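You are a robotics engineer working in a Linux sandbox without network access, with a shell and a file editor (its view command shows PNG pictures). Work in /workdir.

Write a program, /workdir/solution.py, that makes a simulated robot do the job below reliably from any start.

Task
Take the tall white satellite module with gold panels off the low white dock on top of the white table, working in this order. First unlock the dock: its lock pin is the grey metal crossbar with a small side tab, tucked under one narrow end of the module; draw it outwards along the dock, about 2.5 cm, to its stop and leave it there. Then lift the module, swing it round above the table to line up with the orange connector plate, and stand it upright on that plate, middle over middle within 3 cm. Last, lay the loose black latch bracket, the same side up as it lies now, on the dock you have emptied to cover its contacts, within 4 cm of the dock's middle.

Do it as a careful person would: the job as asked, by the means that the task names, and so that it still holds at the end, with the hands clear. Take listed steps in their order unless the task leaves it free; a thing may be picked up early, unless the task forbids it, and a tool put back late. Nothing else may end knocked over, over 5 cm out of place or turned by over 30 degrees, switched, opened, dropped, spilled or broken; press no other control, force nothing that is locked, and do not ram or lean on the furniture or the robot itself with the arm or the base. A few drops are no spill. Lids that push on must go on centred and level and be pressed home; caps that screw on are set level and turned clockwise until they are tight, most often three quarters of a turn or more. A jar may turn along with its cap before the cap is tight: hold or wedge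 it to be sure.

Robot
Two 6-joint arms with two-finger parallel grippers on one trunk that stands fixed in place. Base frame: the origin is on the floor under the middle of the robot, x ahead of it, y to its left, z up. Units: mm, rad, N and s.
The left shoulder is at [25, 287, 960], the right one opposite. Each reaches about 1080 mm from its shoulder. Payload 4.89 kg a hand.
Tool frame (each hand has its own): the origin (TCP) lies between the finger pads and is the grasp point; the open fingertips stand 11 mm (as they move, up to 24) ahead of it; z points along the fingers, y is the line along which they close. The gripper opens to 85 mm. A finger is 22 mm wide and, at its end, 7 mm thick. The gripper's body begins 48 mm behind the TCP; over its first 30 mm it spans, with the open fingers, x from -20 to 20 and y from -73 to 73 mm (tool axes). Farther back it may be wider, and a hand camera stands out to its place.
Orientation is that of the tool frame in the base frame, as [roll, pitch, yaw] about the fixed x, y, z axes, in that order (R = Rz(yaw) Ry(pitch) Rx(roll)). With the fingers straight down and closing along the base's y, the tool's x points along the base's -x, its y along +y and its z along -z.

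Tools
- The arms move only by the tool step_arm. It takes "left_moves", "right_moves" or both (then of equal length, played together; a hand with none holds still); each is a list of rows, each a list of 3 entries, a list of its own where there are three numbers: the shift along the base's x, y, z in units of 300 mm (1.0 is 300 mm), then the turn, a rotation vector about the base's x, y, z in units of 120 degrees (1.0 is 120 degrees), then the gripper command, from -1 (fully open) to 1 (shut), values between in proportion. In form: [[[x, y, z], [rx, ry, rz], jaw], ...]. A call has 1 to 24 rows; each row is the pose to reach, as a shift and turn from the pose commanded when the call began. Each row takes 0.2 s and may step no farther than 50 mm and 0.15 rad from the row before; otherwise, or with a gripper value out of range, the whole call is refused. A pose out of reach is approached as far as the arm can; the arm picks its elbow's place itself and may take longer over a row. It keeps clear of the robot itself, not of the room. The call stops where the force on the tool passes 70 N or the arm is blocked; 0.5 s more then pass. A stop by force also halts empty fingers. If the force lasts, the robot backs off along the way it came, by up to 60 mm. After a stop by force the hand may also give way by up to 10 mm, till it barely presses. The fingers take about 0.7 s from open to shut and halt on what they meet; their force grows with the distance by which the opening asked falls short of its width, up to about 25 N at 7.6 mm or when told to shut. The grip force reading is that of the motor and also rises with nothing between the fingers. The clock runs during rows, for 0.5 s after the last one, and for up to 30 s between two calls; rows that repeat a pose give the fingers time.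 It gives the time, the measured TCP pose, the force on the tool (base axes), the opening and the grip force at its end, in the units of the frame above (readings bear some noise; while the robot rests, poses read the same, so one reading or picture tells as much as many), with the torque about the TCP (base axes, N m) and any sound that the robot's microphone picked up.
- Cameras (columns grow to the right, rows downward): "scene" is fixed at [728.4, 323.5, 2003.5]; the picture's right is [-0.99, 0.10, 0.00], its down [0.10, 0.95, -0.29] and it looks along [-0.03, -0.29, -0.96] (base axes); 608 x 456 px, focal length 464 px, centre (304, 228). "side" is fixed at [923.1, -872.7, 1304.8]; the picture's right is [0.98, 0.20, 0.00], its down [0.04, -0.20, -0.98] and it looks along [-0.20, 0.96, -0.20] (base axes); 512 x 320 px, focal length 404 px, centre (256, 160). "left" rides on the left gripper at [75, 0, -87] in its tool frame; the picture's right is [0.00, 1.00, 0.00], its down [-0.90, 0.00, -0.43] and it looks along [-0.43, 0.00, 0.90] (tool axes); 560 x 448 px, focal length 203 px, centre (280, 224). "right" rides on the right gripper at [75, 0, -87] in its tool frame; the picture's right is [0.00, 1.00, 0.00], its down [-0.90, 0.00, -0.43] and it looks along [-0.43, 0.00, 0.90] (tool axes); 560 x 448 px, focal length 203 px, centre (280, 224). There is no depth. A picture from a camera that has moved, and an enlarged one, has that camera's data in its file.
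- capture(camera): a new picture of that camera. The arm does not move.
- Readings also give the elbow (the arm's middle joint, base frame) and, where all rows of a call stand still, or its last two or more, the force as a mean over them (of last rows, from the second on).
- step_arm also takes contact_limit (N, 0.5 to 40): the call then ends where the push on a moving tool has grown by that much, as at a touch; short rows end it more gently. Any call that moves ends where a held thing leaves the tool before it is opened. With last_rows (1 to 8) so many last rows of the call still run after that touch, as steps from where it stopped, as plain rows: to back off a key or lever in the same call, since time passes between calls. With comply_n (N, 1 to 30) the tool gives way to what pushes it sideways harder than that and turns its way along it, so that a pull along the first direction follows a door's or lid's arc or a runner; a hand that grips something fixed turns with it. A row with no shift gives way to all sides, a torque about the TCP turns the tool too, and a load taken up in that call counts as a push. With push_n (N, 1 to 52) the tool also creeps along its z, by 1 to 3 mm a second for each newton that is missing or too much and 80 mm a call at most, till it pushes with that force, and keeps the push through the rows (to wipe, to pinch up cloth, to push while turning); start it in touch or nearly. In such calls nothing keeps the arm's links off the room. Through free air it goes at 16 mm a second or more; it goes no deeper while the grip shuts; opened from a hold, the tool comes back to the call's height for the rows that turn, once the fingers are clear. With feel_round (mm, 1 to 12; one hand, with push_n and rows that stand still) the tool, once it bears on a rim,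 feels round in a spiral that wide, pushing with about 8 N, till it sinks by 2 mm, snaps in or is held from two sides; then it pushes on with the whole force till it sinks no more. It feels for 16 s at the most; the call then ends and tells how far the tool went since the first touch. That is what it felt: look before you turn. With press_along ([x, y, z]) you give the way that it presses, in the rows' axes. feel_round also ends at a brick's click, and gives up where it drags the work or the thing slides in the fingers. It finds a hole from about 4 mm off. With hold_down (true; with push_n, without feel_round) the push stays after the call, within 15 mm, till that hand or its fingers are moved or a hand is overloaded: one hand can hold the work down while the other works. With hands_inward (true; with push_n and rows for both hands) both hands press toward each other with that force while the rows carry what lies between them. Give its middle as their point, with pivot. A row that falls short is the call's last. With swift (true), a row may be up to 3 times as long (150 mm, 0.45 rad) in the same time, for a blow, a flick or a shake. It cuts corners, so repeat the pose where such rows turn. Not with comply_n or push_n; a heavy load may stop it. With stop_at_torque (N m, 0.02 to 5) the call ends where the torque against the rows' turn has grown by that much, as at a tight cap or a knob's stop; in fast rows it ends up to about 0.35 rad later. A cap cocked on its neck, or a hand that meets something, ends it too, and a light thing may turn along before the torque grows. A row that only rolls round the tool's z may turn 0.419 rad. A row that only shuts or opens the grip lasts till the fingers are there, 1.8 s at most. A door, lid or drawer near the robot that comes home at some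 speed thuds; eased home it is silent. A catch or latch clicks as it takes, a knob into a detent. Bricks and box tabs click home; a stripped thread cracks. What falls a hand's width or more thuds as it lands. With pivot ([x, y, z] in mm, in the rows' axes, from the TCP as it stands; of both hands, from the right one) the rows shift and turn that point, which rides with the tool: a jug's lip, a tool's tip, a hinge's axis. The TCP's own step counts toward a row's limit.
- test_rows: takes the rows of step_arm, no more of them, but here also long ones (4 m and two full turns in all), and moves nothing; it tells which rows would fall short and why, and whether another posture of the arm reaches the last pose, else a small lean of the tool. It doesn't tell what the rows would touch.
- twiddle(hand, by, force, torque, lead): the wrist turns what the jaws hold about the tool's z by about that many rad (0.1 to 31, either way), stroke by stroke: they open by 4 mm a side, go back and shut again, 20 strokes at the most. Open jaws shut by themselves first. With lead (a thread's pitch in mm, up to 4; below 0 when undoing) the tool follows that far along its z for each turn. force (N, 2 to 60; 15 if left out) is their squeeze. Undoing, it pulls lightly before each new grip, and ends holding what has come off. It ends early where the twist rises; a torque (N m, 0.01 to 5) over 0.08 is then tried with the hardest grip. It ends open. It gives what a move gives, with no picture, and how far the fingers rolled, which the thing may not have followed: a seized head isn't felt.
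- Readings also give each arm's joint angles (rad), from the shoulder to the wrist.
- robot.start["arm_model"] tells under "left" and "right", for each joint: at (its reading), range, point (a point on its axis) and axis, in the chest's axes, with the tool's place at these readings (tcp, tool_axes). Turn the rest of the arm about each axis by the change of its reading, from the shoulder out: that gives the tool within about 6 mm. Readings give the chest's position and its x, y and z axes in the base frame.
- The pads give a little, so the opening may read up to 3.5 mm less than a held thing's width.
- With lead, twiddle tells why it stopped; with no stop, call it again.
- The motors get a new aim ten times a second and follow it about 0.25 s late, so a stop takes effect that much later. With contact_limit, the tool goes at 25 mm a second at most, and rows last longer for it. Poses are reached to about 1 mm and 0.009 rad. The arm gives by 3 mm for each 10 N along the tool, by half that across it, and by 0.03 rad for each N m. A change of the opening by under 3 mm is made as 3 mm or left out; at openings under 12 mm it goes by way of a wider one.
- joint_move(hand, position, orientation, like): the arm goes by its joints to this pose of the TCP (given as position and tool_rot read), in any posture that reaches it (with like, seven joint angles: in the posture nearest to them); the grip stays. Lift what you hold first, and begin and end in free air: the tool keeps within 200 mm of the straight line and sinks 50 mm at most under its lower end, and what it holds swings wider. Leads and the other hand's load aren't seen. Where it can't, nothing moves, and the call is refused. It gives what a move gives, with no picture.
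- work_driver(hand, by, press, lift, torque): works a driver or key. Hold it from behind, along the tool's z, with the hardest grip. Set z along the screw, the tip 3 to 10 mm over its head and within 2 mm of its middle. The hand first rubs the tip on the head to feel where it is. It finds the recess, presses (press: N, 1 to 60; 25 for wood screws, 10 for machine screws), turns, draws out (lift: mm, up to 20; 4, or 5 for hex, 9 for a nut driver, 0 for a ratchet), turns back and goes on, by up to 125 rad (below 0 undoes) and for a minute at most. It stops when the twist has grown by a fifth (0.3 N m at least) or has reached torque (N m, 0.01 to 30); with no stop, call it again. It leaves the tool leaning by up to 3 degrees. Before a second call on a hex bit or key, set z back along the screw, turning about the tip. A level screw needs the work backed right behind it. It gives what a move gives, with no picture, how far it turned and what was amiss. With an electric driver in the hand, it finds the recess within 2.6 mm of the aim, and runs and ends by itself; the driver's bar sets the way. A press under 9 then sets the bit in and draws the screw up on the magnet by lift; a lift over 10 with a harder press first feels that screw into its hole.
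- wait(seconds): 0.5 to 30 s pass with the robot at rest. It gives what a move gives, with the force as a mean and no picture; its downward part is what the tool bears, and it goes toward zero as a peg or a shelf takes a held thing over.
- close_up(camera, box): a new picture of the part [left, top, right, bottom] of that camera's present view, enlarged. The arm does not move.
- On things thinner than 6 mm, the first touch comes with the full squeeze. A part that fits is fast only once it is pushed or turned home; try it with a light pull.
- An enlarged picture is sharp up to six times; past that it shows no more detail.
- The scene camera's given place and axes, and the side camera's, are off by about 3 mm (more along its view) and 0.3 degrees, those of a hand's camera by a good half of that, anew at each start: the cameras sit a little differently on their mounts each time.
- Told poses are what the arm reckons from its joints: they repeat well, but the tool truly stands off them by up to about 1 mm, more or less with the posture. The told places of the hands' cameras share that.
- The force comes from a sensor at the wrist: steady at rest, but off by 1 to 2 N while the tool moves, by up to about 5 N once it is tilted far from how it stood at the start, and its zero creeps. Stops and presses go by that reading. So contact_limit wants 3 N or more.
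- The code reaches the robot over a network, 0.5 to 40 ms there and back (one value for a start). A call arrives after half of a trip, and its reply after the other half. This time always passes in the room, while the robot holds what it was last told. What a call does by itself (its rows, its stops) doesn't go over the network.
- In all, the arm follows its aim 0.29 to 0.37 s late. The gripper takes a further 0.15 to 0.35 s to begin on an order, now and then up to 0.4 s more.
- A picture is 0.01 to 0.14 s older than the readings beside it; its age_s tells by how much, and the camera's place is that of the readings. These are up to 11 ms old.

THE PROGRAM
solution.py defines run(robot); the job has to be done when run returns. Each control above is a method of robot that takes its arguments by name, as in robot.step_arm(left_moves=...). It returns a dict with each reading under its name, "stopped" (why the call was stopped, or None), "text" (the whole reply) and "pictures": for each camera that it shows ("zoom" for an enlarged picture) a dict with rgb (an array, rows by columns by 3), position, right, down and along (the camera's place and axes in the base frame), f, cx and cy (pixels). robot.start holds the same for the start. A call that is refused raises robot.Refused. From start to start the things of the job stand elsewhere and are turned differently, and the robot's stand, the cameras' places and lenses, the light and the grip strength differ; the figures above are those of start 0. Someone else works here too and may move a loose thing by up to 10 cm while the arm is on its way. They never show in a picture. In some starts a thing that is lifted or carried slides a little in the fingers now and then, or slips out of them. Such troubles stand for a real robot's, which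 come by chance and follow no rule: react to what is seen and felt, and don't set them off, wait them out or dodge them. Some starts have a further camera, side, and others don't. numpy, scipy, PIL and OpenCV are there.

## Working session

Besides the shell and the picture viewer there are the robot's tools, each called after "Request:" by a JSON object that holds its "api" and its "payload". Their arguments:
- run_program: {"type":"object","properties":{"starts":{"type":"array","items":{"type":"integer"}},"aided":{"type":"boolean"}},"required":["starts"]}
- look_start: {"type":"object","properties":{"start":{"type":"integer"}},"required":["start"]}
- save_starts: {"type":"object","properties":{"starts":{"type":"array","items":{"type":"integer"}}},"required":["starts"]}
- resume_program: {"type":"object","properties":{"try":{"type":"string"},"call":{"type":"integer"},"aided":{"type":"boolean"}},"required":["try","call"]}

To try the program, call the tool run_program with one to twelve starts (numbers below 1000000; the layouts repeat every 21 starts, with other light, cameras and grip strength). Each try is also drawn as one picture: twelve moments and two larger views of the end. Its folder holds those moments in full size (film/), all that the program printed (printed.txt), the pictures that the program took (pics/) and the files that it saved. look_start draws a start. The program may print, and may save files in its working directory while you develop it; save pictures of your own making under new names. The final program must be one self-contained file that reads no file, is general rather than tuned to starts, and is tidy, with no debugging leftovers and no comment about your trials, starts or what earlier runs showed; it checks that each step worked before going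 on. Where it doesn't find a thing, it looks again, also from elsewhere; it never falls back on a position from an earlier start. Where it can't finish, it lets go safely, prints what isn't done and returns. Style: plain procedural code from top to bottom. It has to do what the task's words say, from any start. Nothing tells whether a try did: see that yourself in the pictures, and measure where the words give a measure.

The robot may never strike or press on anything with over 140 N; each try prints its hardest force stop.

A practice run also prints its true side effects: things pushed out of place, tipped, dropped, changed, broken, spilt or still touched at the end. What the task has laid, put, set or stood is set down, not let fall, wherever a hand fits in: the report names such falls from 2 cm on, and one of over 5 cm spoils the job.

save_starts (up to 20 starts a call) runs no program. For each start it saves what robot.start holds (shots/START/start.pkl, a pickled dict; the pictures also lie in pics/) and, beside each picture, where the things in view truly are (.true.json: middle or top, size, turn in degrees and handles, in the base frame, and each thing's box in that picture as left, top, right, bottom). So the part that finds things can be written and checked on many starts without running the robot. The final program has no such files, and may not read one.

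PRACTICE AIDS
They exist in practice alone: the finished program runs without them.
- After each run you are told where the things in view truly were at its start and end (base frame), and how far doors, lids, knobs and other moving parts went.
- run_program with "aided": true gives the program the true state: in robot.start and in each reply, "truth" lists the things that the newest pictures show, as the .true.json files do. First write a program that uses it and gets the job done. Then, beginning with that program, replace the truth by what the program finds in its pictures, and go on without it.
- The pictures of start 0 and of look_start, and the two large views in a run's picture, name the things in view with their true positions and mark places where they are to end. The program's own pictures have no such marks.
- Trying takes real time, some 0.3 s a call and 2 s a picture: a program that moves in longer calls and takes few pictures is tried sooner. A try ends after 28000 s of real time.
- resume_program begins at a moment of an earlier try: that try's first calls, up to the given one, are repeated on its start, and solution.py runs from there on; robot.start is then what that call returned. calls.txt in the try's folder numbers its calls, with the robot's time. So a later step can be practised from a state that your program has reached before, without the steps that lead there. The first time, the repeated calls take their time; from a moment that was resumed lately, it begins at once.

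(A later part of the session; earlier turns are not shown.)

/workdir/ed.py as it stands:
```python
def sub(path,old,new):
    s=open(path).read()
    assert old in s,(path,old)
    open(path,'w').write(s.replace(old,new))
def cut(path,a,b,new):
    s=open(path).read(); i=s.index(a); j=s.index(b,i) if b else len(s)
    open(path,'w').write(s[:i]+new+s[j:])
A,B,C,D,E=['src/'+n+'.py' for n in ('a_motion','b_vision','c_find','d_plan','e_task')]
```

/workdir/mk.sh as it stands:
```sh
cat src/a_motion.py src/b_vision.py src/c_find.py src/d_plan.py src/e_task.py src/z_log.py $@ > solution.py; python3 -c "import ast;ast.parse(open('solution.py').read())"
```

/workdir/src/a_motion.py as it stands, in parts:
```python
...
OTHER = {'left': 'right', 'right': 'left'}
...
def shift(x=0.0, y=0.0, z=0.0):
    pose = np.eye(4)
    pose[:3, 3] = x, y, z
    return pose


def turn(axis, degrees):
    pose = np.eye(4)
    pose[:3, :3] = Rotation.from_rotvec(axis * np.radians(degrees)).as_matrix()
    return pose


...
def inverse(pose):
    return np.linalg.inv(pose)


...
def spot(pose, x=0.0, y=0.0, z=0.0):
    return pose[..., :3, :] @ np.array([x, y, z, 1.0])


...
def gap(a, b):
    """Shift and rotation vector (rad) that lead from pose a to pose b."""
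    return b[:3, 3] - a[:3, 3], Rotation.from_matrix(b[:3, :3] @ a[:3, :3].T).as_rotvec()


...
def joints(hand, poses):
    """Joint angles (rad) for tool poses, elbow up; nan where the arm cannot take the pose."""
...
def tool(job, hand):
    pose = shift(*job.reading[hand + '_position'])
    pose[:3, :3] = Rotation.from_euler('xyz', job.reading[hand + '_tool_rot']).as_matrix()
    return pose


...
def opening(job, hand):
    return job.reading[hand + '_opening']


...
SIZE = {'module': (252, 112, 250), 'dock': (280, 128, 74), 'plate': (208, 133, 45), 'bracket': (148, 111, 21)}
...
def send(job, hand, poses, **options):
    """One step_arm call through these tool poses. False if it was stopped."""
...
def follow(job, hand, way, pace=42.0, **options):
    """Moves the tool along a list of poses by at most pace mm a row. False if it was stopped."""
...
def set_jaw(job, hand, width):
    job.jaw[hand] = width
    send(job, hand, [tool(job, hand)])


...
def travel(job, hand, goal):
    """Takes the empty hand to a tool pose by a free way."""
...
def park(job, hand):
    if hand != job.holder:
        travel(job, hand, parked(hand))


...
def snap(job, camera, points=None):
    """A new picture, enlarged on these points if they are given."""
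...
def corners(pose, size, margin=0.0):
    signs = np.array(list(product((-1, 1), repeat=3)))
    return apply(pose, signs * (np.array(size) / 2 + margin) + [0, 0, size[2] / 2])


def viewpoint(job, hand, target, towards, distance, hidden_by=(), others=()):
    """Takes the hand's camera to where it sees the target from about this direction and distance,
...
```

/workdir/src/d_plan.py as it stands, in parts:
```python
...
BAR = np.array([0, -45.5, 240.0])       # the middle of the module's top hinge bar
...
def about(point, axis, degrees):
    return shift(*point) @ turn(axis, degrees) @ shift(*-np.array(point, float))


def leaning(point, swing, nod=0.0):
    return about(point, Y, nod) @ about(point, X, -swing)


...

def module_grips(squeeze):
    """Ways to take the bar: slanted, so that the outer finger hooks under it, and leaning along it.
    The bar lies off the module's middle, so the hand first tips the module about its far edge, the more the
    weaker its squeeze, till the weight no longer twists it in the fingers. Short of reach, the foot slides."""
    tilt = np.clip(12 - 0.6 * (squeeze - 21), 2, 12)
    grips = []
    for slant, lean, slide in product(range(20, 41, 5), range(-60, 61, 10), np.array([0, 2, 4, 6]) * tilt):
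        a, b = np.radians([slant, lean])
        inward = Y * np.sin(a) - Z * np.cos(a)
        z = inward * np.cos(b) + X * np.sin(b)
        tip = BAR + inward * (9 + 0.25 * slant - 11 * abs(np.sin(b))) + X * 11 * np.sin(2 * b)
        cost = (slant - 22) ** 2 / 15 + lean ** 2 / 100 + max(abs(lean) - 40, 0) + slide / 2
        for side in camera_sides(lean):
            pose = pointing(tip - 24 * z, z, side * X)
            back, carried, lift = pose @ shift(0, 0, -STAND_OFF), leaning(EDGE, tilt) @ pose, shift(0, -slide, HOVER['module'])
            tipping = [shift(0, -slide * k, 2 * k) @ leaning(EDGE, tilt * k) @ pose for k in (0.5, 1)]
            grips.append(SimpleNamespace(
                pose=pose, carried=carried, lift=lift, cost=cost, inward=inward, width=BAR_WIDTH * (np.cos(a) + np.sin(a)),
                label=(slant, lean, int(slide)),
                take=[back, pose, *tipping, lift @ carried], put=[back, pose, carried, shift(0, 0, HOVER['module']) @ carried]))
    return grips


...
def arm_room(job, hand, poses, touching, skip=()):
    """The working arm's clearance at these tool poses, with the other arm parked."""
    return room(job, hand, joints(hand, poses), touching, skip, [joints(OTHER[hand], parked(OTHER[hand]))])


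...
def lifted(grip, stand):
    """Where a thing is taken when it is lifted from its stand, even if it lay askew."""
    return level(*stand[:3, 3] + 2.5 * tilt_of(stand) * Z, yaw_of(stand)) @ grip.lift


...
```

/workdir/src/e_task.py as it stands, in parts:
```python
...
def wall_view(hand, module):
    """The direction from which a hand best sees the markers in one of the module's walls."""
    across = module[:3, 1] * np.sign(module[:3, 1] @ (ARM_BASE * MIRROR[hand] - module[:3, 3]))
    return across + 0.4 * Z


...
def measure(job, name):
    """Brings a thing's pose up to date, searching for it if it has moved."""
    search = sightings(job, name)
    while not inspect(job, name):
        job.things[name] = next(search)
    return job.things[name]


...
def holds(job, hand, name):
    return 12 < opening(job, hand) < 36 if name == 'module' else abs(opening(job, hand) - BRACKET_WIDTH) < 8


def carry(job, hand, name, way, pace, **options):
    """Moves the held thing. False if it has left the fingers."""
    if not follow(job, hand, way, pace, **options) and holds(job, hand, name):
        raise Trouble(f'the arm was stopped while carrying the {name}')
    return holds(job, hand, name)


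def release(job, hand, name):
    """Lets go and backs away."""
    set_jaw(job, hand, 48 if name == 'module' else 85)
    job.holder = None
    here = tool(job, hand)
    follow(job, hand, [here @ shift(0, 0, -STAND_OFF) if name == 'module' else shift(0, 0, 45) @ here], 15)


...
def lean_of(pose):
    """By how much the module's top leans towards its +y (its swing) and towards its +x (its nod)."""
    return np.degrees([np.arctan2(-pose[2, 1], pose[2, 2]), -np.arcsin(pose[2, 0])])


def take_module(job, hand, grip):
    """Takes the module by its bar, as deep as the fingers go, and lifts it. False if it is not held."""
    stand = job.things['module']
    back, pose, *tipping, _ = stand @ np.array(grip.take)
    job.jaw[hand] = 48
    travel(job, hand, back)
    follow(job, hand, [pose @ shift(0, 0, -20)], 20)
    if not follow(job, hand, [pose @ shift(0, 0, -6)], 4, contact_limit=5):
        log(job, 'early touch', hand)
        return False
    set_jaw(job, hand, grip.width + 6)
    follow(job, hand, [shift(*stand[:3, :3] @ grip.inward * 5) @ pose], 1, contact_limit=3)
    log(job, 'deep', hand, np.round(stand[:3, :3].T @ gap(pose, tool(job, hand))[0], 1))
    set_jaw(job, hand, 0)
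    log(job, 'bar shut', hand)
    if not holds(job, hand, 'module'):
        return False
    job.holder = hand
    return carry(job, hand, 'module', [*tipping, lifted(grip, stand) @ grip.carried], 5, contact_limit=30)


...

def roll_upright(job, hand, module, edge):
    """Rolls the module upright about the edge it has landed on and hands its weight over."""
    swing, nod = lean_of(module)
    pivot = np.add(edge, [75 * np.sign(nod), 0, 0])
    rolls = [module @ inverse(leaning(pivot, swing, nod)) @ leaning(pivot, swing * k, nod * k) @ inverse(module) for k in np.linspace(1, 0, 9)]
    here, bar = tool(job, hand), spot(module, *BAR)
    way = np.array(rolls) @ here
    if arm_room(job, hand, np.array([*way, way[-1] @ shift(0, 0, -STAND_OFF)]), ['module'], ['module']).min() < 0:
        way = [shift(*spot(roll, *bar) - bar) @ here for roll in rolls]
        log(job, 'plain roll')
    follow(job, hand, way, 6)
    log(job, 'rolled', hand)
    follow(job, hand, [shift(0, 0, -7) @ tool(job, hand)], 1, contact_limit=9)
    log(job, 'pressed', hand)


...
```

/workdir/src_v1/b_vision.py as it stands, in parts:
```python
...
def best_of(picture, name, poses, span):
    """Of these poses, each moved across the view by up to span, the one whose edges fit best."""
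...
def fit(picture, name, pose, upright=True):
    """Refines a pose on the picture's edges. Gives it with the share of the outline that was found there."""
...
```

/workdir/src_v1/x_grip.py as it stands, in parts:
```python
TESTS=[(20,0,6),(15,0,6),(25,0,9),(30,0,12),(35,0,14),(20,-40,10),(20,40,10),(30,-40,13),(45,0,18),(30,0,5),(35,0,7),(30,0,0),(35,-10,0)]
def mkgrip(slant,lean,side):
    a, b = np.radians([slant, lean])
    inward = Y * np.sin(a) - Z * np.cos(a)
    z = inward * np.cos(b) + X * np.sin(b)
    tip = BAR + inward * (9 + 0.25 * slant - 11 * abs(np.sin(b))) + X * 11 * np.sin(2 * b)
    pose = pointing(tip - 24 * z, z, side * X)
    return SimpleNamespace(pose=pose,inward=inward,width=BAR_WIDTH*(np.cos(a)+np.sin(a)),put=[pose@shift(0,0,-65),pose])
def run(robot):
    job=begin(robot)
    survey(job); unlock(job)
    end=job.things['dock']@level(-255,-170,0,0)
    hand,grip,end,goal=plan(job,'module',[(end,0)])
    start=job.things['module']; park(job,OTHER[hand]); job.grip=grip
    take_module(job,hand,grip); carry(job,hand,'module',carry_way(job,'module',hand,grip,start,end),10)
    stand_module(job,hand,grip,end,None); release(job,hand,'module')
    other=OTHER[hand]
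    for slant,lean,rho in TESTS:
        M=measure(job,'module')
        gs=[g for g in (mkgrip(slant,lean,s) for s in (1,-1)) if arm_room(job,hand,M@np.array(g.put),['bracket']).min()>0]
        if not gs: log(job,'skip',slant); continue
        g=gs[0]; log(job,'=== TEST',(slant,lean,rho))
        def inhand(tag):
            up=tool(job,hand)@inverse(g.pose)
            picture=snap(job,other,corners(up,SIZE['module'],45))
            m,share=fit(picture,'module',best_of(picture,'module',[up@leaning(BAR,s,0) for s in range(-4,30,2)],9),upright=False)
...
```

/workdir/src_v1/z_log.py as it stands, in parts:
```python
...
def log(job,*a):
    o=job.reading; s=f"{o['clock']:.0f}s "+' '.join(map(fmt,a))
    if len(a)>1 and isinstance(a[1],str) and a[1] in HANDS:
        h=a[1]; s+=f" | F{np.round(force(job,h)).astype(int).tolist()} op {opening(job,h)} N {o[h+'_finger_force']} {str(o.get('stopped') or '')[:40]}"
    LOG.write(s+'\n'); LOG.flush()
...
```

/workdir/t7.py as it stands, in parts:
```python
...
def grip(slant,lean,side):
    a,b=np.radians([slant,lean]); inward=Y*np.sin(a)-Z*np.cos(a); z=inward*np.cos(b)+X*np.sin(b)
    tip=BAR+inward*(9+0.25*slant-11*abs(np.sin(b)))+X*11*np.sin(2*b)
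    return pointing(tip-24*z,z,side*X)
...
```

Request:
{"api": "run_program", "payload": {"starts": [324,329,330,190,331,334]}}

```text
start 324: the program ran to its end; ended at 181 s after 83 calls; force stops 0; side effects: none; picture: runs/038_start324/film.png
truly, at the start (base frame, mm): corner dock lock pin middle [860.0, -458.0, 985.0], slid to 26.0 (shut 0.0, open 26.0); satellite module middle [893.0, -401.0, 1100.0], turned -107.0 degrees; spare connector plate middle [774.0, 88.0, 942.0], turned -81.0 degrees; small latch bracket middle [680.0, -312.0, 930.0], turned -23.0 degrees; corner dock middle [893.0, -401.0, 956.0], turned -107.0 degrees
truly, at the end (base frame, mm): corner dock lock pin middle [852.0, -483.0, 985.0], slid to -0.0 (shut 0.0, open 26.0); satellite module middle [786.0, 88.0, 1072.0], turned -81.0 degrees; spare connector plate middle [773.0, 88.0, 942.0], turned -81.0 degrees; small latch bracket middle [891.0, -405.0, 1005.0], turned 73.0 degrees; corner dock middle [893.0, -401.0, 956.0], turned -107.0 degrees
truly, parts that move: corner dock lock pin slides from 0 (shut) to 26 (open) mm: 26 at the start, -0 to 26 on the way, -0 at the end; corner dock contact block slides from 0 (shut) to 3 (open) mm: -0 at the start, -0 to -0 on the way, -0 at the end

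start 329: the program ran to its end; ended at 147 s after 74 calls; force stops 0; side effects: none; picture: runs/038_start329/film.png
truly, at the start (base frame, mm): corner dock lock pin middle [860.0, -600.0, 985.0], slid to 26.0 (shut 0.0, open 26.0); satellite module middle [893.0, -542.0, 1100.0], turned -107.0 degrees; spare connector plate middle [853.0, 0.0, 942.0], turned 137.0 degrees; small latch bracket middle [682.0, -434.0, 930.0], turned 137.0 degrees; corner dock middle [893.0, -542.0, 956.0], turned -107.0 degrees
truly, at the end (base frame, mm): corner dock lock pin middle [852.0, -625.0, 985.0], slid to -0.0 (shut 0.0, open 26.0); satellite module middle [852.0, 0.0, 1089.0], turned -42.0 degrees; spare connector plate middle [854.0, 0.0, 942.0], turned 137.0 degrees; small latch bracket middle [890.0, -542.0, 1005.0], turned 73.0 degrees; corner dock middle [893.0, -542.0, 956.0], turned -107.0 degrees
truly, parts that move: corner dock lock pin slides from 0 (shut) to 26 (open) mm: 26 at the start, -0 to 26 on the way, -0 at the end; corner dock contact block slides from 0 (shut) to 3 (open) mm: -0 at the start, -0 to -0 on the way, -0 at the end

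start 330: the program ran to its end; ended at 364 s after 142 calls; force stops 0; side effects: module tipped; module on the floor; picture: runs/038_start330/film.png
truly, at the start (base frame, mm): corner dock lock pin middle [1001.0, -246.0, 985.0], slid to 26.0 (shut 0.0, open 26.0); satellite module middle [1034.0, -189.0, 1100.0], turned -107.0 degrees; spare connector plate middle [942.0, 350.0, 942.0], turned 40.0 degrees; small latch bracket middle [813.0, -115.0, 930.0], turned 178.0 degrees; corner dock middle [1034.0, -189.0, 956.0], turned -107.0 degrees
truly, at the end (base frame, mm): corner dock lock pin middle [994.0, -269.0, 985.0], slid to 1.7 (shut 0.0, open 26.0); satellite module middle [300.0, 222.0, 130.0], turned 55.0 degrees; spare connector plate middle [955.0, 356.0, 942.0], turned 43.0 degrees; small latch bracket middle [768.0, -148.0, 930.0], turned 164.0 degrees; corner dock middle [1034.0, -189.0, 956.0], turned -107.0 degrees
truly, parts that move: corner dock lock pin slides from 0 (shut) to 26 (open) mm: 26 at the start, -0 to 26 on the way, 1.7 at the end; corner dock contact block slides from 0 (shut) to 3 (open) mm: -0 at the start, -0 to -0 on the way, -0 at the end
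Stopped: no camera could be brought to the plate. Not done: stand the module on the plate; lay the bracket on the dock; check that the module still stands on the plate

start 190: the program ran to its end; ended at 126 s after 57 calls; force stops 0; side effects: module tipped; picture: runs/038_start190/film.png
truly, at the start (base frame, mm): corner dock lock pin middle [859.0, 36.0, 985.0], slid to 26.0 (shut 0.0, open 26.0); satellite module middle [892.0, 94.0, 1100.0], turned -107.0 degrees; spare connector plate middle [812.0, 670.0, 942.0], turned -78.0 degrees; small latch bracket middle [699.0, 144.0, 930.0], turned -107.0 degrees; corner dock middle [892.0, 94.0, 956.0], turned -107.0 degrees
truly, at the end (base frame, mm): corner dock lock pin middle [852.0, 12.0, 985.0], slid to -0.0 (shut 0.0, open 26.0); satellite module middle [632.0, 193.0, 980.0], turned -108.0 degrees; spare connector plate middle [813.0, 670.0, 942.0], turned -78.0 degrees; small latch bracket middle [768.0, 122.0, 930.0], turned -99.0 degrees; corner dock middle [892.0, 94.0, 956.0], turned -107.0 degrees
truly, parts that move: corner dock lock pin slides from 0 (shut) to 26 (open) mm: 26 at the start, -0 to 26 on the way, -0 at the end
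Stopped: no camera could be brought to the plate. Not done: stand the module on the plate; lay the bracket on the dock; check that the module still stands on the plate

start 331: the program ran to its end; ended at 239 s after 116 calls; force stops 0; side effects: none; picture: runs/038_start331/film.png
truly, at the start (base frame, mm): corner dock lock pin middle [860.0, -317.0, 985.0], slid to 26.0 (shut 0.0, open 26.0); satellite module middle [893.0, -259.0, 1100.0], turned -107.0 degrees; spare connector plate middle [752.0, 192.0, 942.0], turned -171.0 degrees; small latch bracket middle [767.0, -157.0, 930.0], turned 16.0 degrees; corner dock middle [893.0, -259.0, 956.0], turned -107.0 degrees
truly, at the end (base frame, mm): corner dock lock pin middle [852.0, -342.0, 985.0], slid to -0.0 (shut 0.0, open 26.0); satellite module middle [752.0, 183.0, 1072.0], turned -171.0 degrees; spare connector plate middle [751.0, 193.0, 942.0], turned -171.0 degrees; small latch bracket middle [891.0, -259.0, 1005.0], turned 72.0 degrees; corner dock middle [893.0, -259.0, 956.0], turned -107.0 degrees
truly, parts that move: corner dock lock pin slides from 0 (shut) to 26 (open) mm: 26 at the start, -0 to 26 on the way, -0 at the end; corner dock contact block slides from 0 (shut) to 3 (open) mm: -0 at the start, -0 to 1.6 on the way, -0 at the end

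start 334: the program ran to its end; ended at 300 s after 158 calls; force stops 0; side effects: none; picture: runs/038_start334/film.png
truly, at the start (base frame, mm): corner dock lock pin middle [859.0, 37.0, 985.0], slid to 26.0 (shut 0.0, open 26.0); satellite module middle [892.0, 94.0, 1100.0], turned -107.0 degrees; spare connector plate middle [756.0, 552.0, 942.0], turned -157.0 degrees; small latch bracket middle [783.0, 227.0, 930.0], turned 93.0 degrees; corner dock middle [892.0, 94.0, 956.0], turned -107.0 degrees
truly, at the end (base frame, mm): corner dock lock pin middle [852.0, 12.0, 985.0], slid to -0.0 (shut 0.0, open 26.0); satellite module middle [762.0, 537.0, 1072.0], turned -157.0 degrees; spare connector plate middle [756.0, 552.0, 942.0], turned -157.0 degrees; small latch bracket middle [895.0, 92.0, 1005.0], turned 93.0 degrees; corner dock middle [892.0, 94.0, 956.0], turned -107.0 degrees
truly, parts that move: corner dock lock pin slides from 0 (shut) to 26 (open) mm: 26 at the start, -0 to 26 on the way, -0 at the end; corner dock contact block slides from 0 (shut) to 3 (open) mm: -0 at the start, -0 to 1.7 on the way, -0 at the end
```

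```bash
cd /workdir && cat > lg.sh <<'EOF'
# usage: lg.sh run start [from] [to]
grep -v -e 'tab ' -e pull1 -e pull2 -e 'on plate' runs/$1_start$2/log.txt | sed 's/stopped in row \([0-9]*\) ([a-z]* hand): the/r\1/; s/np.float64(\([0-9]*\)[.0-9]*)/\1/; s/ sw -\?0.0 nod -\?0.0//; s/module/M/; s/bracket/B/; s/ right / R /; s/ left / L /' | cut -c1-165 | sed -n "${3:-1},${4:-200}p"
EOF
for s in 330 190; do echo == $s; sh lg.sh 038 $s 6 32; done; for s in 324 329 331 334; do echo == $s; sh lg.sh 038 $s | grep -e plan -e slid -e '!!' -e held -e early -e back -e 'bar shut' | awk '/slid/{if(!d)print; d=1; next} {d=0; print}'; done
```

```text
== 330
43s inspect plate L [944.5 350.2 920.8 yaw 40.4 sw 0.1 nod 0.1] 0.93
43s plan (147, [('r', (35, -50, 61)), ('l', (25, -30, 0))]) None [913.8 90.1 920.0 yaw -151.9]
60s deep R [ 3.4 -3.2  2.8] | F[-2, 3, -1] op 32.8 N 0.8 r5 force
61s bar shut R | F[0, 4, 2] op 27.2 N 23.6 
79s watch M R [867.4 160.7 968.9 yaw -141.8 sw 32.7 nod 0.4] 0.54 slid [ -6.6  10.  -14.7] 22.50
79s miss R [ 0.6 93.4 -5.7] -10.10 | F[-1, 1, -11] op 26.8 N 24.1 
82s watch M R [904.1 92.6 974.5 yaw -158.9 sw 35.3 nod -4.5] 0.48 slid [-5.2  5.6 -9.1] 25.10
82s back R | F[-2, 0, -11] op 26.8 N 23.6 
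101s inspect plate L [944.6 350.8 920.4 yaw 40.4 sw 0.1 nod 0.1] 0.94
101s plan (147, [('r', (35, -50, 61)), ('l', (25, -30, 0))]) None [913.8 90.1 920.0 yaw -151.9]
112s    !! R 1.70 r17 held thing L the tool; the commanded pose is now the measured one [0.22 0.81 0.55 2.29 1.34 2.43] | F[-1, 1, 2] op 0.0 N 20.2 stopped in row 17
112s release R | F[-1, 1, 2] op 0.0 N 20.2 r17 held
125s sighting M scene [874.0 -42.9 920.0 yaw -134.0] 0.92
134s inspect M R [869.4 -48.0 918.8 yaw -134.2 sw -0.5 nod -0.8] 0.87
146s inspect plate L [944.6 350.3 921.1 yaw 40.4 sw 0.1 nod 0.0] 0.95
146s plan (60, [('l', (35, -30, 20))]) 1 [945.2 349.6 964.0 yaw -139.6]
158s deep L [ 2.4 -2.2  2.4] | F[0, 0, -2] op 32.4 N 0.7 r6 force 
159s bar shut L | F[0, -1, -1] op 26.4 N 24.2 
178s    !! L 3.10 r19 held thing left the tool; the commanded pose is now the measured one [-0.08  0.67  0.64  1.98  1.57 -2.39] | F[0, -1, -1] op 0.0 N 20.0 stopped
178s release L | F[0, -1, -1] op 0.0 N 20.0 r19 held 
188s sighting M scene [900.9 337.9 942.8 yaw -145.8 sw 16.4 nod 14.3] 0.89
222s inspect M L [894.8 325.5 948.5 yaw -145.4 sw 15.2 nod 12.0] 1.00
222s plan (39, [('l', (25, -30, 0))]) 1 [945.2 349.6 964.0 yaw -139.6]
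235s deep L [ 0.8  0.8 -1.1] | F[0, -1, 0] op 31.6 N 1.0 r11 force
236s bar shut L | F[-1, -2, 1] op 24.8 N 23.5 
258s watch M L [948.9 350.1 1009.7 yaw -139.5 sw 9.3 nod 1.2] 0.94 slid [ 1.8 -2.  -2.5] -1.00
258s watch plate L [946.5 365.0 920.6 yaw 44.1 sw 0.1 nod 0.1] 0.70
== 190
33s inspect plate L [811.3 668.2 922.3 yaw -78.2 sw 0.1 nod 0.0] 0.99
33s plan (37, [('l', (40, 20, 23))]) 0 [822.3 669.5 947.0 yaw -78.2]
45s deep L [-1.  -0.7  0.7] | F[0, 0, -1] op 32.9 N 0.5 r9 force 
47s bar shut L | F[1, 0, 1] op 29.4 N 20.5 
77s watch M L [799.9 638.2 990.7 yaw -79.0 sw 19.6 nod -7.1] 0.58 slid [-2.9  5.6 -8.9] 7.80
77s watch plate L [810.9 668.6 920.9 yaw -78.2 sw 0.1 nod -0.0] 0.75
77s miss L [-28.7  30.4  -1.8] 0.80 | F[0, 0, -14] op 26.7 N 21.1 
79s watch M L [809.6 674.5 990.3 yaw -80.4 sw 23.0 nod -6.2] 0.89 slid [-1.2  7.6 -9.2] 11.20
79s watch plate L [811.1 668.6 920.6 yaw -78.3 sw 0.2 nod -0.0] 0.82
79s miss L [ 3.9 14.7  0.7] 2.10 | F[0, 0, -14] op 26.7 N 20.7 
81s watch M L [818.0 675.3 992.9 yaw -74.6 sw 23.4 nod -4.1] 0.49 slid [-1.8  1.2 -7.9] 11.70
81s back L | F[0, 0, -14] op 26.7 N 20.9 
109s STOPPED no camera could be brought to the plate
114s    !! L 8.40  [0.07 0.44 1.09 2.15 1.07 1.37] | F[-3, -4, 4] op 26.7 N 20.5 
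114s rolled L | F[-3, -4, 4] op 26.7 N 20.5 
116s pressed L | F[0, -2, -7] op 26.7 N 20.6 r9 force 
== 324
39s plan (13, [('r', (30, -30, 0))]) 0 [784.5 85.9 947.0 yaw -80.8]
58s bar shut R | F[-2, 0, 8] op 25.9 N 20.5 
85s watch M R [763.3 100.9 994.7 yaw -79.3 sw 16.4 nod 4.6] 0.98 slid [ 0.4  0.  -2.8] 4.50
119s plan (0, [('r', 0)]) 13 [891.6 -402.4 993.0 yaw 72.6]
== 329
34s plan (45, [('r', (35, 20, 0))]) 1 [852.5 1.5 964.0 yaw -43.0]
52s bar shut R | F[-2, 2, 4] op 30.0 N 25.9 
79s watch M R [856.9 -2.1 1003.9 yaw -43.6 sw 9.8 nod -1.3] 0.83 slid [ 0.8  4.7 -5.7] 1.00
112s plan (0, [('r', 0)]) 13 [890.3 -541.8 993.0 yaw 72.5]
== 331
40s plan (34, [('r', (20, -20, 0)), ('l', (20, 0, 0))]) None [764.5 5.8 920.0 yaw -152.3]
58s bar shut R | F[-3, 0, 3] op 23.5 N 39.4 
76s watch M R [768.7 2.3 953.3 yaw -151.2 sw 1.2 nod 0.4] 0.96 slid [ 1.   1.6 -7. ] -0.70
99s plan (0, [('l', (20, 0, 0))]) 0 [750.3 182.8 947.0 yaw -171.0]
114s bar shut L | F[0, 1, 4] op 23.5 N 40.3 
118s    !! L 58.30 r6 held thing left the tool; the commanded pose is now the measured one [0.24 0.59 0.64 1.43 1.33 0.71] | F[1, 0, 0] op 0.0 N 28.0 stopped in row 
118s release L | F[1, 0, 0] op 0.0 N 28.0 r6 held t
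136s plan (0, [('l', (25, 0, 0))]) 0 [753.2 182.8 947.0 yaw -170.9]
154s bar shut L | F[2, -1, 2] op 24.3 N 39.7 
168s watch M L [754.5 183.5 987.3 yaw -170.9 sw 2.3 nod 0.2] 1.00 slid [-0.9  1.1  0.8] 0.60
198s plan (0, [('r', 0)]) 13 [891.6 -258.9 993.0 yaw 72.7]
== 334
34s plan (4, [('l', (30, 0, 0))]) 0 [761.3 541.3 947.0 yaw -157.2]
47s bar shut L | F[-2, 0, 1] op 25.2 N 41.6 
71s watch M L [765.0 535.3 989.0 yaw -157.4 sw 0.5 nod -0.0] 0.98 slid [-1.   0.6  0.7] -1.30
126s plan (47, [('l', 0), ('r', 35)]) None [705.9 109.7 920.0 yaw -17.3]
151s    !! L 33.00 r16 held thing left the tool; the commanded pose is now the measured one [ 0.26  0.56  1.25  1.8   1.57 -0.01] | F[0, 0, 0] op 48.4 N 2.0 stopped 
164s plan (18, [('r', 35)]) 12 [894.5 92.9 993.0 yaw 62.7]
187s    !! R 53.90 r6 held thing L the tool; the commanded pose is now the measured one [ 0.66  0.77  1.17  2.21  2.13 -2.05] | F[0, 2, 0] op 48.1 N 2.3 stopped in r
203s plan (23, [('r', 40)]) 12 [894.5 92.9 993.0 yaw 62.7]
232s    !! R 32.80 r7 held thing L the tool; the commanded pose is now the measured one [ 0.66  0.88  0.84  1.34  2.18 -0.97] | F[-1, 2, 1] op 16.7 N 0.1 stopped in 
248s plan (21, [('l', -25)]) 15 [894.5 92.9 993.0 yaw 92.7]
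```

```bash
cd /workdir && sh lg.sh 038 330 33 60
```

```text
258s miss L [-11.9 -10.5 -22.3] 3.60 | F[0, 0, -15] op 24.4 N 24.0 
261s watch M L [948.0 364.1 988.2 yaw -135.6 sw 9.6 nod 1.6] 0.84 slid [ 2.2 -1.7 -1.8] -0.70
261s watch plate L [946.6 363.8 921.9 yaw 44.0] 0.61
261s miss L [1.8 1.  0.7] -0.40 | F[0, -1, -15] op 24.4 N 23.1 
263s watch M L [947.9 363.3 988.8 yaw -135.7 sw 9.7 nod 1.6] 0.83 slid [ 2.4 -1.5 -1.8] -0.60
263s watch plate L [946.6 364.5 921.3 yaw 44.0 sw 0.1 nod 0.0] 0.65
263s miss L [ 0.6  0.1 -0.5] -0.30 | F[-1, 0, -16] op 24.4 N 23.5 
267s touch L -16.60 | F[-1, 0, -15] op 24.4 N 24.0 r12 force
267s watch M L [951.0 358.4 972.2 yaw -135.6 sw 8.4 nod 1.6] 0.81 slid [ 2.4 -1.5 -2. ] -1.80
270s rolled L | F[0, -2, -12] op 24.4 N 23.8 
272s pressed L | F[0, 0, -11] op 24.4 N 23.7 r7 force 
272s release L | F[0, 0, -11] op 24.4 N 23.7 r7 force 
289s inspect M L [946.7 353.1 957.9 yaw -144.5 sw -8.3 nod -6.7] 0.24
289s inspect askew M L [957.0 354.9 956.6 yaw -135.9 sw -9.9 nod 0.1] 0.81
289s plan (46, [('l', (25, -40, 0))]) 1 [947.3 363.7 964.0 yaw -136.0]
304s deep L [ 0.6  0.7 -1.7] | F[0, 0, -1] op 30.8 N 0.5 r11 force
306s bar shut L | F[-2, 1, 0] op 25.2 N 23.6 
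310s    !! L 6.20  [-0.06  0.58  0.97  2.3   1.77 -2.37] | F[0, 0, -14] op 24.8 N 23.9 
324s watch M L [927.2 395.7 1010.6 yaw -134.4 sw 19.4 nod 5.8] 0.76 slid [16.3  2.7 -4.7] 8.80
324s watch plate L [953.7 362.9 922.0 yaw 43.7] 0.60
324s miss L [  7.   46.1 -12.7] -1.80 | F[0, -1, -16] op 26.0 N 24.0 
326s watch M L [957.0 356.4 998.6 yaw -137.6 sw 18.9 nod 5.7] 0.53 slid [16.8  2.6 -3.7] 8.60
326s watch plate L [953.7 362.7 922.2 yaw 43.6 sw -0.0 nod -0.1] 0.62
326s miss L [-1.3 -3.  -1.1] 1.20 | F[0, 0, -16] op 26.0 N 23.7 
328s watch M L [972.9 373.8 997.3 yaw -134.2 sw 19.0 nod 7.1] 0.98 slid [-2.   5.9 -4.2] 8.40
328s watch plate L [953.8 362.8 922.0 yaw 43.6] 0.63
328s miss L [25.5 -1.1  0.2] -2.10 | F[0, 0, -16] op 26.0 N 23.9 
330s watch M L [937.4 347.1 999.8 yaw -137.6 sw 18.7 nod 6.9] 0.64 slid [18.7  0.1 -1.6] 8.20
```

```bash
cd /workdir && python3 - <<'EOF'
from ed import *
cut(E,"def take_module","def roll_upright",'''def grip_bar(job, hand, grip):
    """Shuts the fingers on the module's bar, as deep as they go. False if they do not sit well."""
    stand = job.things['module']
    pose, inward = stand @ grip.pose, stand[:3, :3] @ grip.inward
    job.jaw[hand] = 48
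    travel(job, hand, stand @ grip.take[0])
    follow(job, hand, [pose @ shift(0, 0, -22)], 20)
    if not follow(job, hand, [shift(*-7 * inward) @ pose], 4, contact_limit=5):
        log(job, 'early touch', hand)
        return False
    set_jaw(job, hand, grip.width + 2.5)
    log(job, 'narrow', hand)
    follow(job, hand, [shift(*7 * inward) @ pose], 1, contact_limit=6)
    log(job, 'deep', hand, round(inward @ gap(pose, tool(job, hand))[0], 1))
    for _ in range(4):
        set_jaw(job, hand, 0)
        log(job, 'bar shut', hand, round(opening(job, hand) - grip.width, 1))
        if opening(job, hand) < grip.width:
            return holds(job, hand, 'module')
        job.jaw[hand] = grip.width + 4
        here = tool(job, hand)
        send(job, hand, [here] * 4 + [shift(*-inward * (1 + 1.3 * (opening(job, hand) - grip.width))) @ here])
    return False


def take_module(job, hand, grip):
    """Takes the module by its bar, tips it and lifts it. False if it is not held."""
    if not grip_bar(job, hand, grip):
        return False
    job.holder, job.in_hand = hand, inverse(grip.pose)
    stand = job.things['module']
    return carry(job, hand, 'module', [*stand @ np.array(grip.take[2:-1]), lifted(grip, stand) @ grip.carried], 5, contact_limit=30)


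def watch(job, hand, grip, with_plate):
    """The other hand's look at the held module, and at the plate under it: their poses as that camera
    sees them (None for a thing that is not there)."""
    held, plate = tool(job, hand) @ job.in_hand, job.things['plate']
    picture = snap(job, OTHER[hand], np.vstack([corners(held, SIZE['module'], 30)] + [corners(plate, SIZE['plate'], 15)] * with_plate))
    module, share = held, 0
    for nod in (0, -3, 3, -6, 6, -9, 9, -13, 13):
        guesses = [held @ about(BAR, grip.pose[:3, 1], nod) @ leaning(BAR, swing) for swing in range(-10, 23, 2)]
        found = fit(picture, 'module', best_of(picture, 'module', guesses, 12), upright=False)
        module, share = max((module, share), found, key=lambda entry: entry[1])
        if share > 0.85:
            break
    rel = inverse(tool(job, hand) @ inverse(grip.pose)) @ module
    log(job, 'watch', 'module', hand, module, share, 'slid', np.round(spot(rel, *BAR) - BAR, 1), round(lean_of(rel)[0], 1))
    if share < 0.5:
        return None, None
    job.in_hand = inverse(tool(job, hand)) @ module
    if not with_plate:
        return module, None
    plate, share = fit(picture, 'plate', best_of(picture, 'plate', [plate @ turn(Z, twist) for twist in (-3, 0, 3)], 15))
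    log(job, 'watch', 'plate', hand, plate, share)
    return module, plate if share > 0.4 else None


''')
sub(D,"inward * (9 + 0.25 * slant - 11 * abs(np.sin(b)))","inward * (18 - 0.35 * abs(slant - 31) - 11 * abs(np.sin(b)))")
sub(D,"(slant - 22) ** 2 / 15","(slant - 27) ** 2 / 8")
s=open('src/x_grip.py').read()
i=s.index("    for slant,lean,rho in TESTS:")
s=s[:i]+'''    for slant,lean,err in TESTS:
        M=measure(job,'module')
        gs=[g for g in job.grips['module'] if g.label==(slant,lean,0) and arm_room(job,hand,M@np.array(g.take),['module'],['bracket']).min()>0]
        if not gs: log(job,'skip',slant); continue
        g=gs[0]; log(job,'=== TEST',(slant,lean,err))
        park(job,other); travel(job,hand,M@g.take[0])
        viewpoint(job,other,spot(M,0,0,120),wall_view(other,M),430,others=joints(hand,M@np.array(g.put)))
        job.things['module']=M@shift(0,err,0)
        ok=grip_bar(job,hand,g); job.things['module']=M
        job.holder=hand; job.in_hand=inverse(g.pose)
        if ok:
            watch(job,hand,g,False)
            ok=carry(job,hand,'module',[*M@np.array(g.take[2:-1]),M@shift(0,0,22)@g.carried],5,contact_limit=30)
        here=tool(job,hand)
        for d in (M[:3,0]*40,M[:3,1]*-40):
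            ok=ok and carry(job,hand,'module',[shift(*d)@here],12) and carry(job,hand,'module',[here],12)
        if ok:
            m=watch(job,hand,g,False)[0]
            d=spot(end,0,54,0)-spot(m,0,54,0); d[2]=0
            follow(job,hand,[shift(*d)@here],8)
            follow(job,hand,[shift(0,0,-50)@tool(job,hand)],2,contact_limit=4)
            roll_upright(job,hand,tool(job,hand)@inverse(here)@m,(0,54,0))
            job.things['module']=end
        else: log(job,'LOST',hand)
        release(job,hand,'module')
'''
import re
s=re.sub(r"TESTS=.*","TESTS=[(30,0,0),(30,0,4),(30,0,-4),(30,-30,0),(30,30,4),(35,0,4),(35,20,-4),(35,-50,0),(35,-50,4),(40,20,0),(40,-40,0),(25,-40,4),(25,0,-4)]",s,count=1)
s=s[:s.index("def mkgrip")]+s[s.index("def run"):]
open('src/x_grip.py','w').write(s)
EOF
sh mk.sh src/x_grip.py
```

```text
(no output)
```

Request:
{"api": "run_program", "payload": {"starts": [190]}}

```text
start 190: the program ran to its end; ended at 866 s after 403 calls; force stops 0; side effects: none; picture: runs/039_start190/film.png
truly, at the start (base frame, mm): corner dock lock pin middle [859.0, 36.0, 985.0], slid to 26.0 (shut 0.0, open 26.0); satellite module middle [892.0, 94.0, 1100.0], turned -107.0 degrees; spare connector plate middle [812.0, 670.0, 942.0], turned -78.0 degrees; small latch bracket middle [699.0, 144.0, 930.0], turned -107.0 degrees; corner dock middle [892.0, 94.0, 956.0], turned -107.0 degrees
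truly, at the end (base frame, mm): corner dock lock pin middle [852.0, 12.0, 985.0], slid to -0.0 (shut 0.0, open 26.0); satellite module middle [801.0, 382.0, 1045.0], turned -103.0 degrees; spare connector plate middle [812.0, 670.0, 942.0], turned -78.0 degrees; small latch bracket middle [699.0, 144.0, 930.0], turned -107.0 degrees; corner dock middle [892.0, 94.0, 956.0], turned -107.0 degrees; corner dock contact block middle [892.0, 94.0, 984.0], slid to -0.0 (shut 0.0, open 3.0)
truly, parts that move: corner dock lock pin slides from 0 (shut) to 26 (open) mm: 26 at the start, -0 to 26 on the way, -0 at the end; corner dock contact block slides from 0 (shut) to 3 (open) mm: -0 at the start, -0 to -0 on the way, -0 at the end
```

```bash
cd /workdir && sed -n '/TEST/,$p' runs/039_start190/log.txt | awk '/TEST/{printf "\n%s %s %s: ",$4,$5,$6} / deep /{printf "deep %s ",$4} /bar shut/{printf "shut %s ",$5} /LOST|early|skip/{printf "%s ",$2} /watch/{s=$0; sub(/.* sw /,"sw ",s); printf "| %s ",s}'
```

```text
(30, 0, 0): deep 2.20 shut 0.00 shut -0.30 | sw -0.1 nod -0.1] 0.97 slid [-0.5 -0.   0.8] -0.70 | sw 9.9 nod -0.4] 0.96 slid [-0.9 -0.  -0.1] -1.50 
(30, 0, 4): deep -1.10 shut -0.90 | sw 0.2 nod -0.2] 0.98 slid [0.  0.5 0.3] -0.70 | sw 10.1 nod -0.3] 0.98 slid [-0.3  0.1 -0.5] -0.90 
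(30, 0, -4): deep -1.00 shut -0.90 | sw -1.0 nod -0.2] 0.97 slid [-0.   1.1 -1.5] -0.80 | sw 14.1 nod -0.6] 0.97 slid [-0.8  1.4 -2.6] 2.20 
(30, -30, 0): deep 1.80 shut 0.40 shut -0.30 | sw -0.2 nod -0.1] 0.98 slid [-0.  -0.1  0.7] -0.50 | sw 17.3 nod 5.9] 1.00 slid [-0.7  1.7 -3.4] 5.70 
(30, 30, 4): deep -1.00 shut -0.30 | sw 0.0 nod -0.2] 0.94 slid [-1.3 -0.2  0.7] -0.60 | sw 17.3 nod -7.8] 0.91 slid [-2.1  1.8 -3.8] 5.60 
(35, 0, 4): deep -1.90 shut -0.50 | sw -0.1 nod -0.1] 0.97 slid [ 1.9  1.2 -1. ] -0.90 | sw 10.2 nod 0.2] 0.91 slid [ 1.7  2.2 -1.6] -1.10 
(35, 20, -4): deep -3.30 shut -0.50 | sw -0.6 nod -0.2] 0.95 slid [-0.   3.3 -5.5] -0.40 | sw 18.1 nod -4.6] 0.94 slid [-0.6  4.4 -8. ] 6.10 
(35, -50, 0): deep 4.50 shut 2.90 shut -0.10 | sw 0.1 nod -0.5] 0.98 slid [-1.9  1.4 -1.7] -0.30 | sw 17.6 nod 4.3] 0.98 slid [-1.1  2.9 -4.1] 5.80 
(35, -50, 4): deep -3.10 shut -0.50 | sw 0.1 nod -0.5] 0.96 slid [-2.8  0.5 -2.1] -0.60 | sw 16.8 nod 3.2] 0.98 slid [-2.8  2.7 -4. ] 5.40 
(40, 20, 0): deep -3.10 shut -0.10 | sw -0.1 nod -0.1] 0.96 slid [-1.2  0.2 -3.1] -0.60 | sw 24.1 nod -5.4] 0.96 slid [-2.   4.9 -8.5] 12.10 
(40, -40, 0): deep 2.10 shut 2.30 shut -0.40 | sw 0.1 nod -0.2] 0.96 slid [-0.7  2.5 -2.6] 0.00 | sw 20.8 nod 3.8] 0.99 slid [-0.5  4.5 -5.5] 8.80 
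(25, -40, 4): deep 1.10 shut -0.40 | sw 0.5 nod -0.2] 0.99 slid [-2.  -0.1  1.2] 1.00 | sw 14.4 nod 4.0] 0.98 slid [-2.5 -0.1 -1.2] 2.00 
(25, 0, -4): deep 0.90 shut -1.30 | sw -1.0 nod -0.1] 0.98 slid [-0.3  0.8 -0. ] -1.20 | sw 11.3 nod 0.0] 0.92 slid [-0.5  1.  -0.8] -1.10 
```

```bash
cd /workdir && python3 - <<'EOF'
from ed import *
import re
sub(D,"def module_grips(squeeze):","def module_grips(squeeze, K=11, more=0):")
sub(D,"X * 11 * np.sin(2 * b)","X * K * np.sin(2 * b)")
sub(D,"2, 12)\n","2, 12) + more\n")
s=open('src/x_grip.py').read()
s=re.sub(r"TESTS=.*","TESTS=[(30,-30,(5,0)),(30,30,(5,0)),(30,-30,(0,0)),(30,-30,(11,4)),(30,30,(5,3)),(35,-50,(5,0)),(35,-50,(5,4)),(35,20,(5,3)),(40,-40,(5,4)),(40,20,(5,4)),(25,-40,(5,0)),(25,40,(5,0))]",s,count=1)
s=s.replace("job.grips['module'] if","module_grips(21,*err) if").replace("M@shift(0,err,0)","M")
open('src/x_grip.py','w').write(s)
EOF
sh mk.sh src/x_grip.py; cat > gr.sh <<'EOF'
sed -n '/TEST/,$p' runs/$1_start$2/log.txt | awk '/TEST/{s=$0; sub(/.*TEST/,"",s); printf "\n%s: ",s; n=0} / deep /{printf "deep %s ",$4} /bar shut/{printf "shut %s ",$5} /LOST|early|skip/{printf "%s ",$2} /watch/{s=$0; sub(/.* sw /,"sw ",s); if(n++) printf "| %s ",s}'
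EOF
```

```text
(no output)
```

Request:
{"api": "run_program", "payload": {"starts": [190]}}

```text
start 190: the program ran to its end; ended at 849 s after 389 calls; force stops 0; side effects: none; picture: runs/040_start190/film.png
truly, at the start (base frame, mm): corner dock lock pin middle [859.0, 36.0, 985.0], slid to 26.0 (shut 0.0, open 26.0); satellite module middle [892.0, 94.0, 1100.0], turned -107.0 degrees; spare connector plate middle [812.0, 670.0, 942.0], turned -78.0 degrees; small latch bracket middle [699.0, 144.0, 930.0], turned -107.0 degrees; corner dock middle [892.0, 94.0, 956.0], turned -107.0 degrees
truly, at the end (base frame, mm): corner dock lock pin middle [852.0, 12.0, 985.0], slid to 0.0 (shut 0.0, open 26.0); satellite module middle [801.0, 383.0, 1045.0], turned -103.0 degrees; spare connector plate middle [812.0, 670.0, 942.0], turned -78.0 degrees; small latch bracket middle [699.0, 144.0, 930.0], turned -107.0 degrees; corner dock middle [892.0, 94.0, 956.0], turned -107.0 degrees; corner dock contact block middle [892.0, 94.0, 984.0], slid to -0.0 (shut 0.0, open 3.0)
truly, parts that move: corner dock lock pin slides from 0 (shut) to 26 (open) mm: 26 at the start, -0 to 26 on the way, 0 at the end; corner dock contact block slides from 0 (shut) to 3 (open) mm: -0 at the start, -0 to -0 on the way, -0 at the end
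```

```bash
cd /workdir && sh gr.sh 040 190
```

```text
 (30, -30, (5, 0)): deep 1.80 shut 0.40 shut -0.30 | sw 16.9 nod 4.2] 1.00 slid [ 0.   1.6 -2.9] 5.10 
 (30, 30, (5, 0)): deep 1.90 shut 0.00 shut -0.30 | sw 16.0 nod -5.9] 1.00 slid [-3.2  1.3 -2.2] 4.30 
 (30, -30, (0, 0)): deep 1.90 shut -0.30 | sw 10.4 nod 0.2] 0.97 slid [-0.9 -0.1 -0.1] -1.30 
 (30, -30, (11, 4)): deep 2.00 shut 0.40 shut -0.30 | sw 15.4 nod 5.9] 1.00 slid [-2.2  1.2 -2. ] 0.30 
 (30, 30, (5, 3)): deep 1.50 shut 0.00 shut -0.30 | sw 16.3 nod -6.0] 0.97 slid [-3.1  1.  -2.4] 1.80 
 (35, -50, (5, 0)): deep 4.50 shut 3.60 shut -0.50 | sw 16.3 nod 1.0] 0.99 slid [-0.8  2.3 -3.8] 4.30 
 (35, -50, (5, 4)): deep 3.50 shut 2.60 shut -0.50 | sw 15.6 nod 0.6] 0.99 slid [-3.   1.7 -2.3] 0.10 
 (35, 20, (5, 3)): deep 4.50 shut 2.60 shut -0.10 | sw 12.5 nod -0.6] 0.92 slid [-0.1  1.6 -1.4] -2.00 
 (40, -40, (5, 4)): deep 2.90 shut 3.30 shut -0.40 | sw 19.6 nod 1.2] 0.98 slid [-1.3  3.6 -3.8] 3.70 
 (40, 20, (5, 4)): deep 3.90 shut 3.30 shut -0.40 | sw 18.7 nod -4.8] 0.97 slid [-3.2  2.1 -5.5] 2.90 
 (25, -40, (5, 0)): deep 0.70 shut -0.70 | sw 13.6 nod 1.2] 0.98 slid [-0.4 -0.3 -0.4] 1.70 
 (25, 40, (5, 0)): deep 1.10 shut -0.40 | sw 13.3 nod -2.1] 0.93 slid [-1.1  1.1 -1.1] 0.50 
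```

```bash
cd /workdir && grep -h "last look" runs/03[1348]_*/log.txt | sed 's/|.*//; s/ sw.*\]/]/; s/^[0-9]*s last look //' | tr '\n' ';' | sed 's/right/R/g; s/left/L/g; s/yaw //g'; echo; for f in runs/03[1348]_*/log.txt; do awk -v f=$f '/(locate|sighting) bracket/ && !a {a=1; gsub(/\[/,""); x=$5;y=$6} /inspect bracket/ && !b {b=1; gsub(/\[/,""); d=sqrt(($5-x)^2+($6-y)^2); if(d>7) print f,d,$NF}' $f; done
```

```text
L [2.6 0.0 1.4 0.1] 0.83 ;R [-0.3 2.4 1.3 0.1] 0.85 ;L [-0.7 -0.8 -0.8 -0.1] 0.85 ;R [0.2 -0.7 -2.2 -0.0] 0.84 ;R [-0.7 1.0 -2.3 -0.2] 0.84 ;R [1.0 -0.2 3.4 0.1] 0.88 ;R [1.4 -1.5 2.5 0.2] 0.70 ;R [0.6 0.6 1.3 0.0] 0.85 ;L [0.9 -0.2 2.7 0.1] 0.83 ;R [-2.4 -3.6 -2.8 -0.1] 0.82 ;R [1.3 1.6 0.5 -0.0] 0.87 ;L [-1.0 -5.4 2.6 0.0] 0.89 ;R [0.7 0.6 -0.7 -0.1] 0.79 ;L [0.1 0.0 2.4 0.0] 0.83 ;R [-1.3 1.2 0.2 0.0] 0.79 ;L [3.1 -2.1 -0.3 0.0] 0.85 ;R [-0.1 3.8 -1.0 -0.1] 0.88 ;R [0.5 3.4 -1.9 -0.1] 0.88 ;R [0.6 3.5 -1.1 -0.1] 0.88 ;R [1.0 2.3 -1.0 -0.2] 0.88 ;R [0.4 3.3 -1.7 -0.2] 0.88 ;R [0.9 3.9 -0.9 -0.2] 0.88 ;R [1.3 4.1 -0.7 -0.3] 0.88 ;R [1.2 3.5 -0.8 -0.2] 0.87 ;R [3.6 -1.2 2.3 0.1] 0.82 ;R [-1.8 1.2 -1.5 -0.0] 0.77 ;R [0.4 -0.3 1.8 0.1] 0.87 ;R [-0.9 0.2 0.7 0.1] 0.82 ;L [0.4 1.8 -1.9 -0.1] 0.81 ;R [-2.5 2.3 -0.8 -0.1] 0.79 ;R [-2.4 2.4 -1.2 -0.3] 0.81 ;L [-1.4 -0.5 -2.7 0.2] 0.79 ;
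runs/031_start320/log.txt 763.3 0.80
runs/031_start322/log.txt 743.389 0.92
runs/031_start323/log.txt 738.126 0.89
runs/031_start327/log.txt 764.043 0.98
runs/033_start318/log.txt 9.22659 0.93
runs/034_start321/log.txt 12.7283 0.98
runs/034_start332/log.txt 9.02497 0.88
runs/034_start333/log.txt 7.18053 0.85
runs/034_start335/log.txt 12.4169 0.89
```

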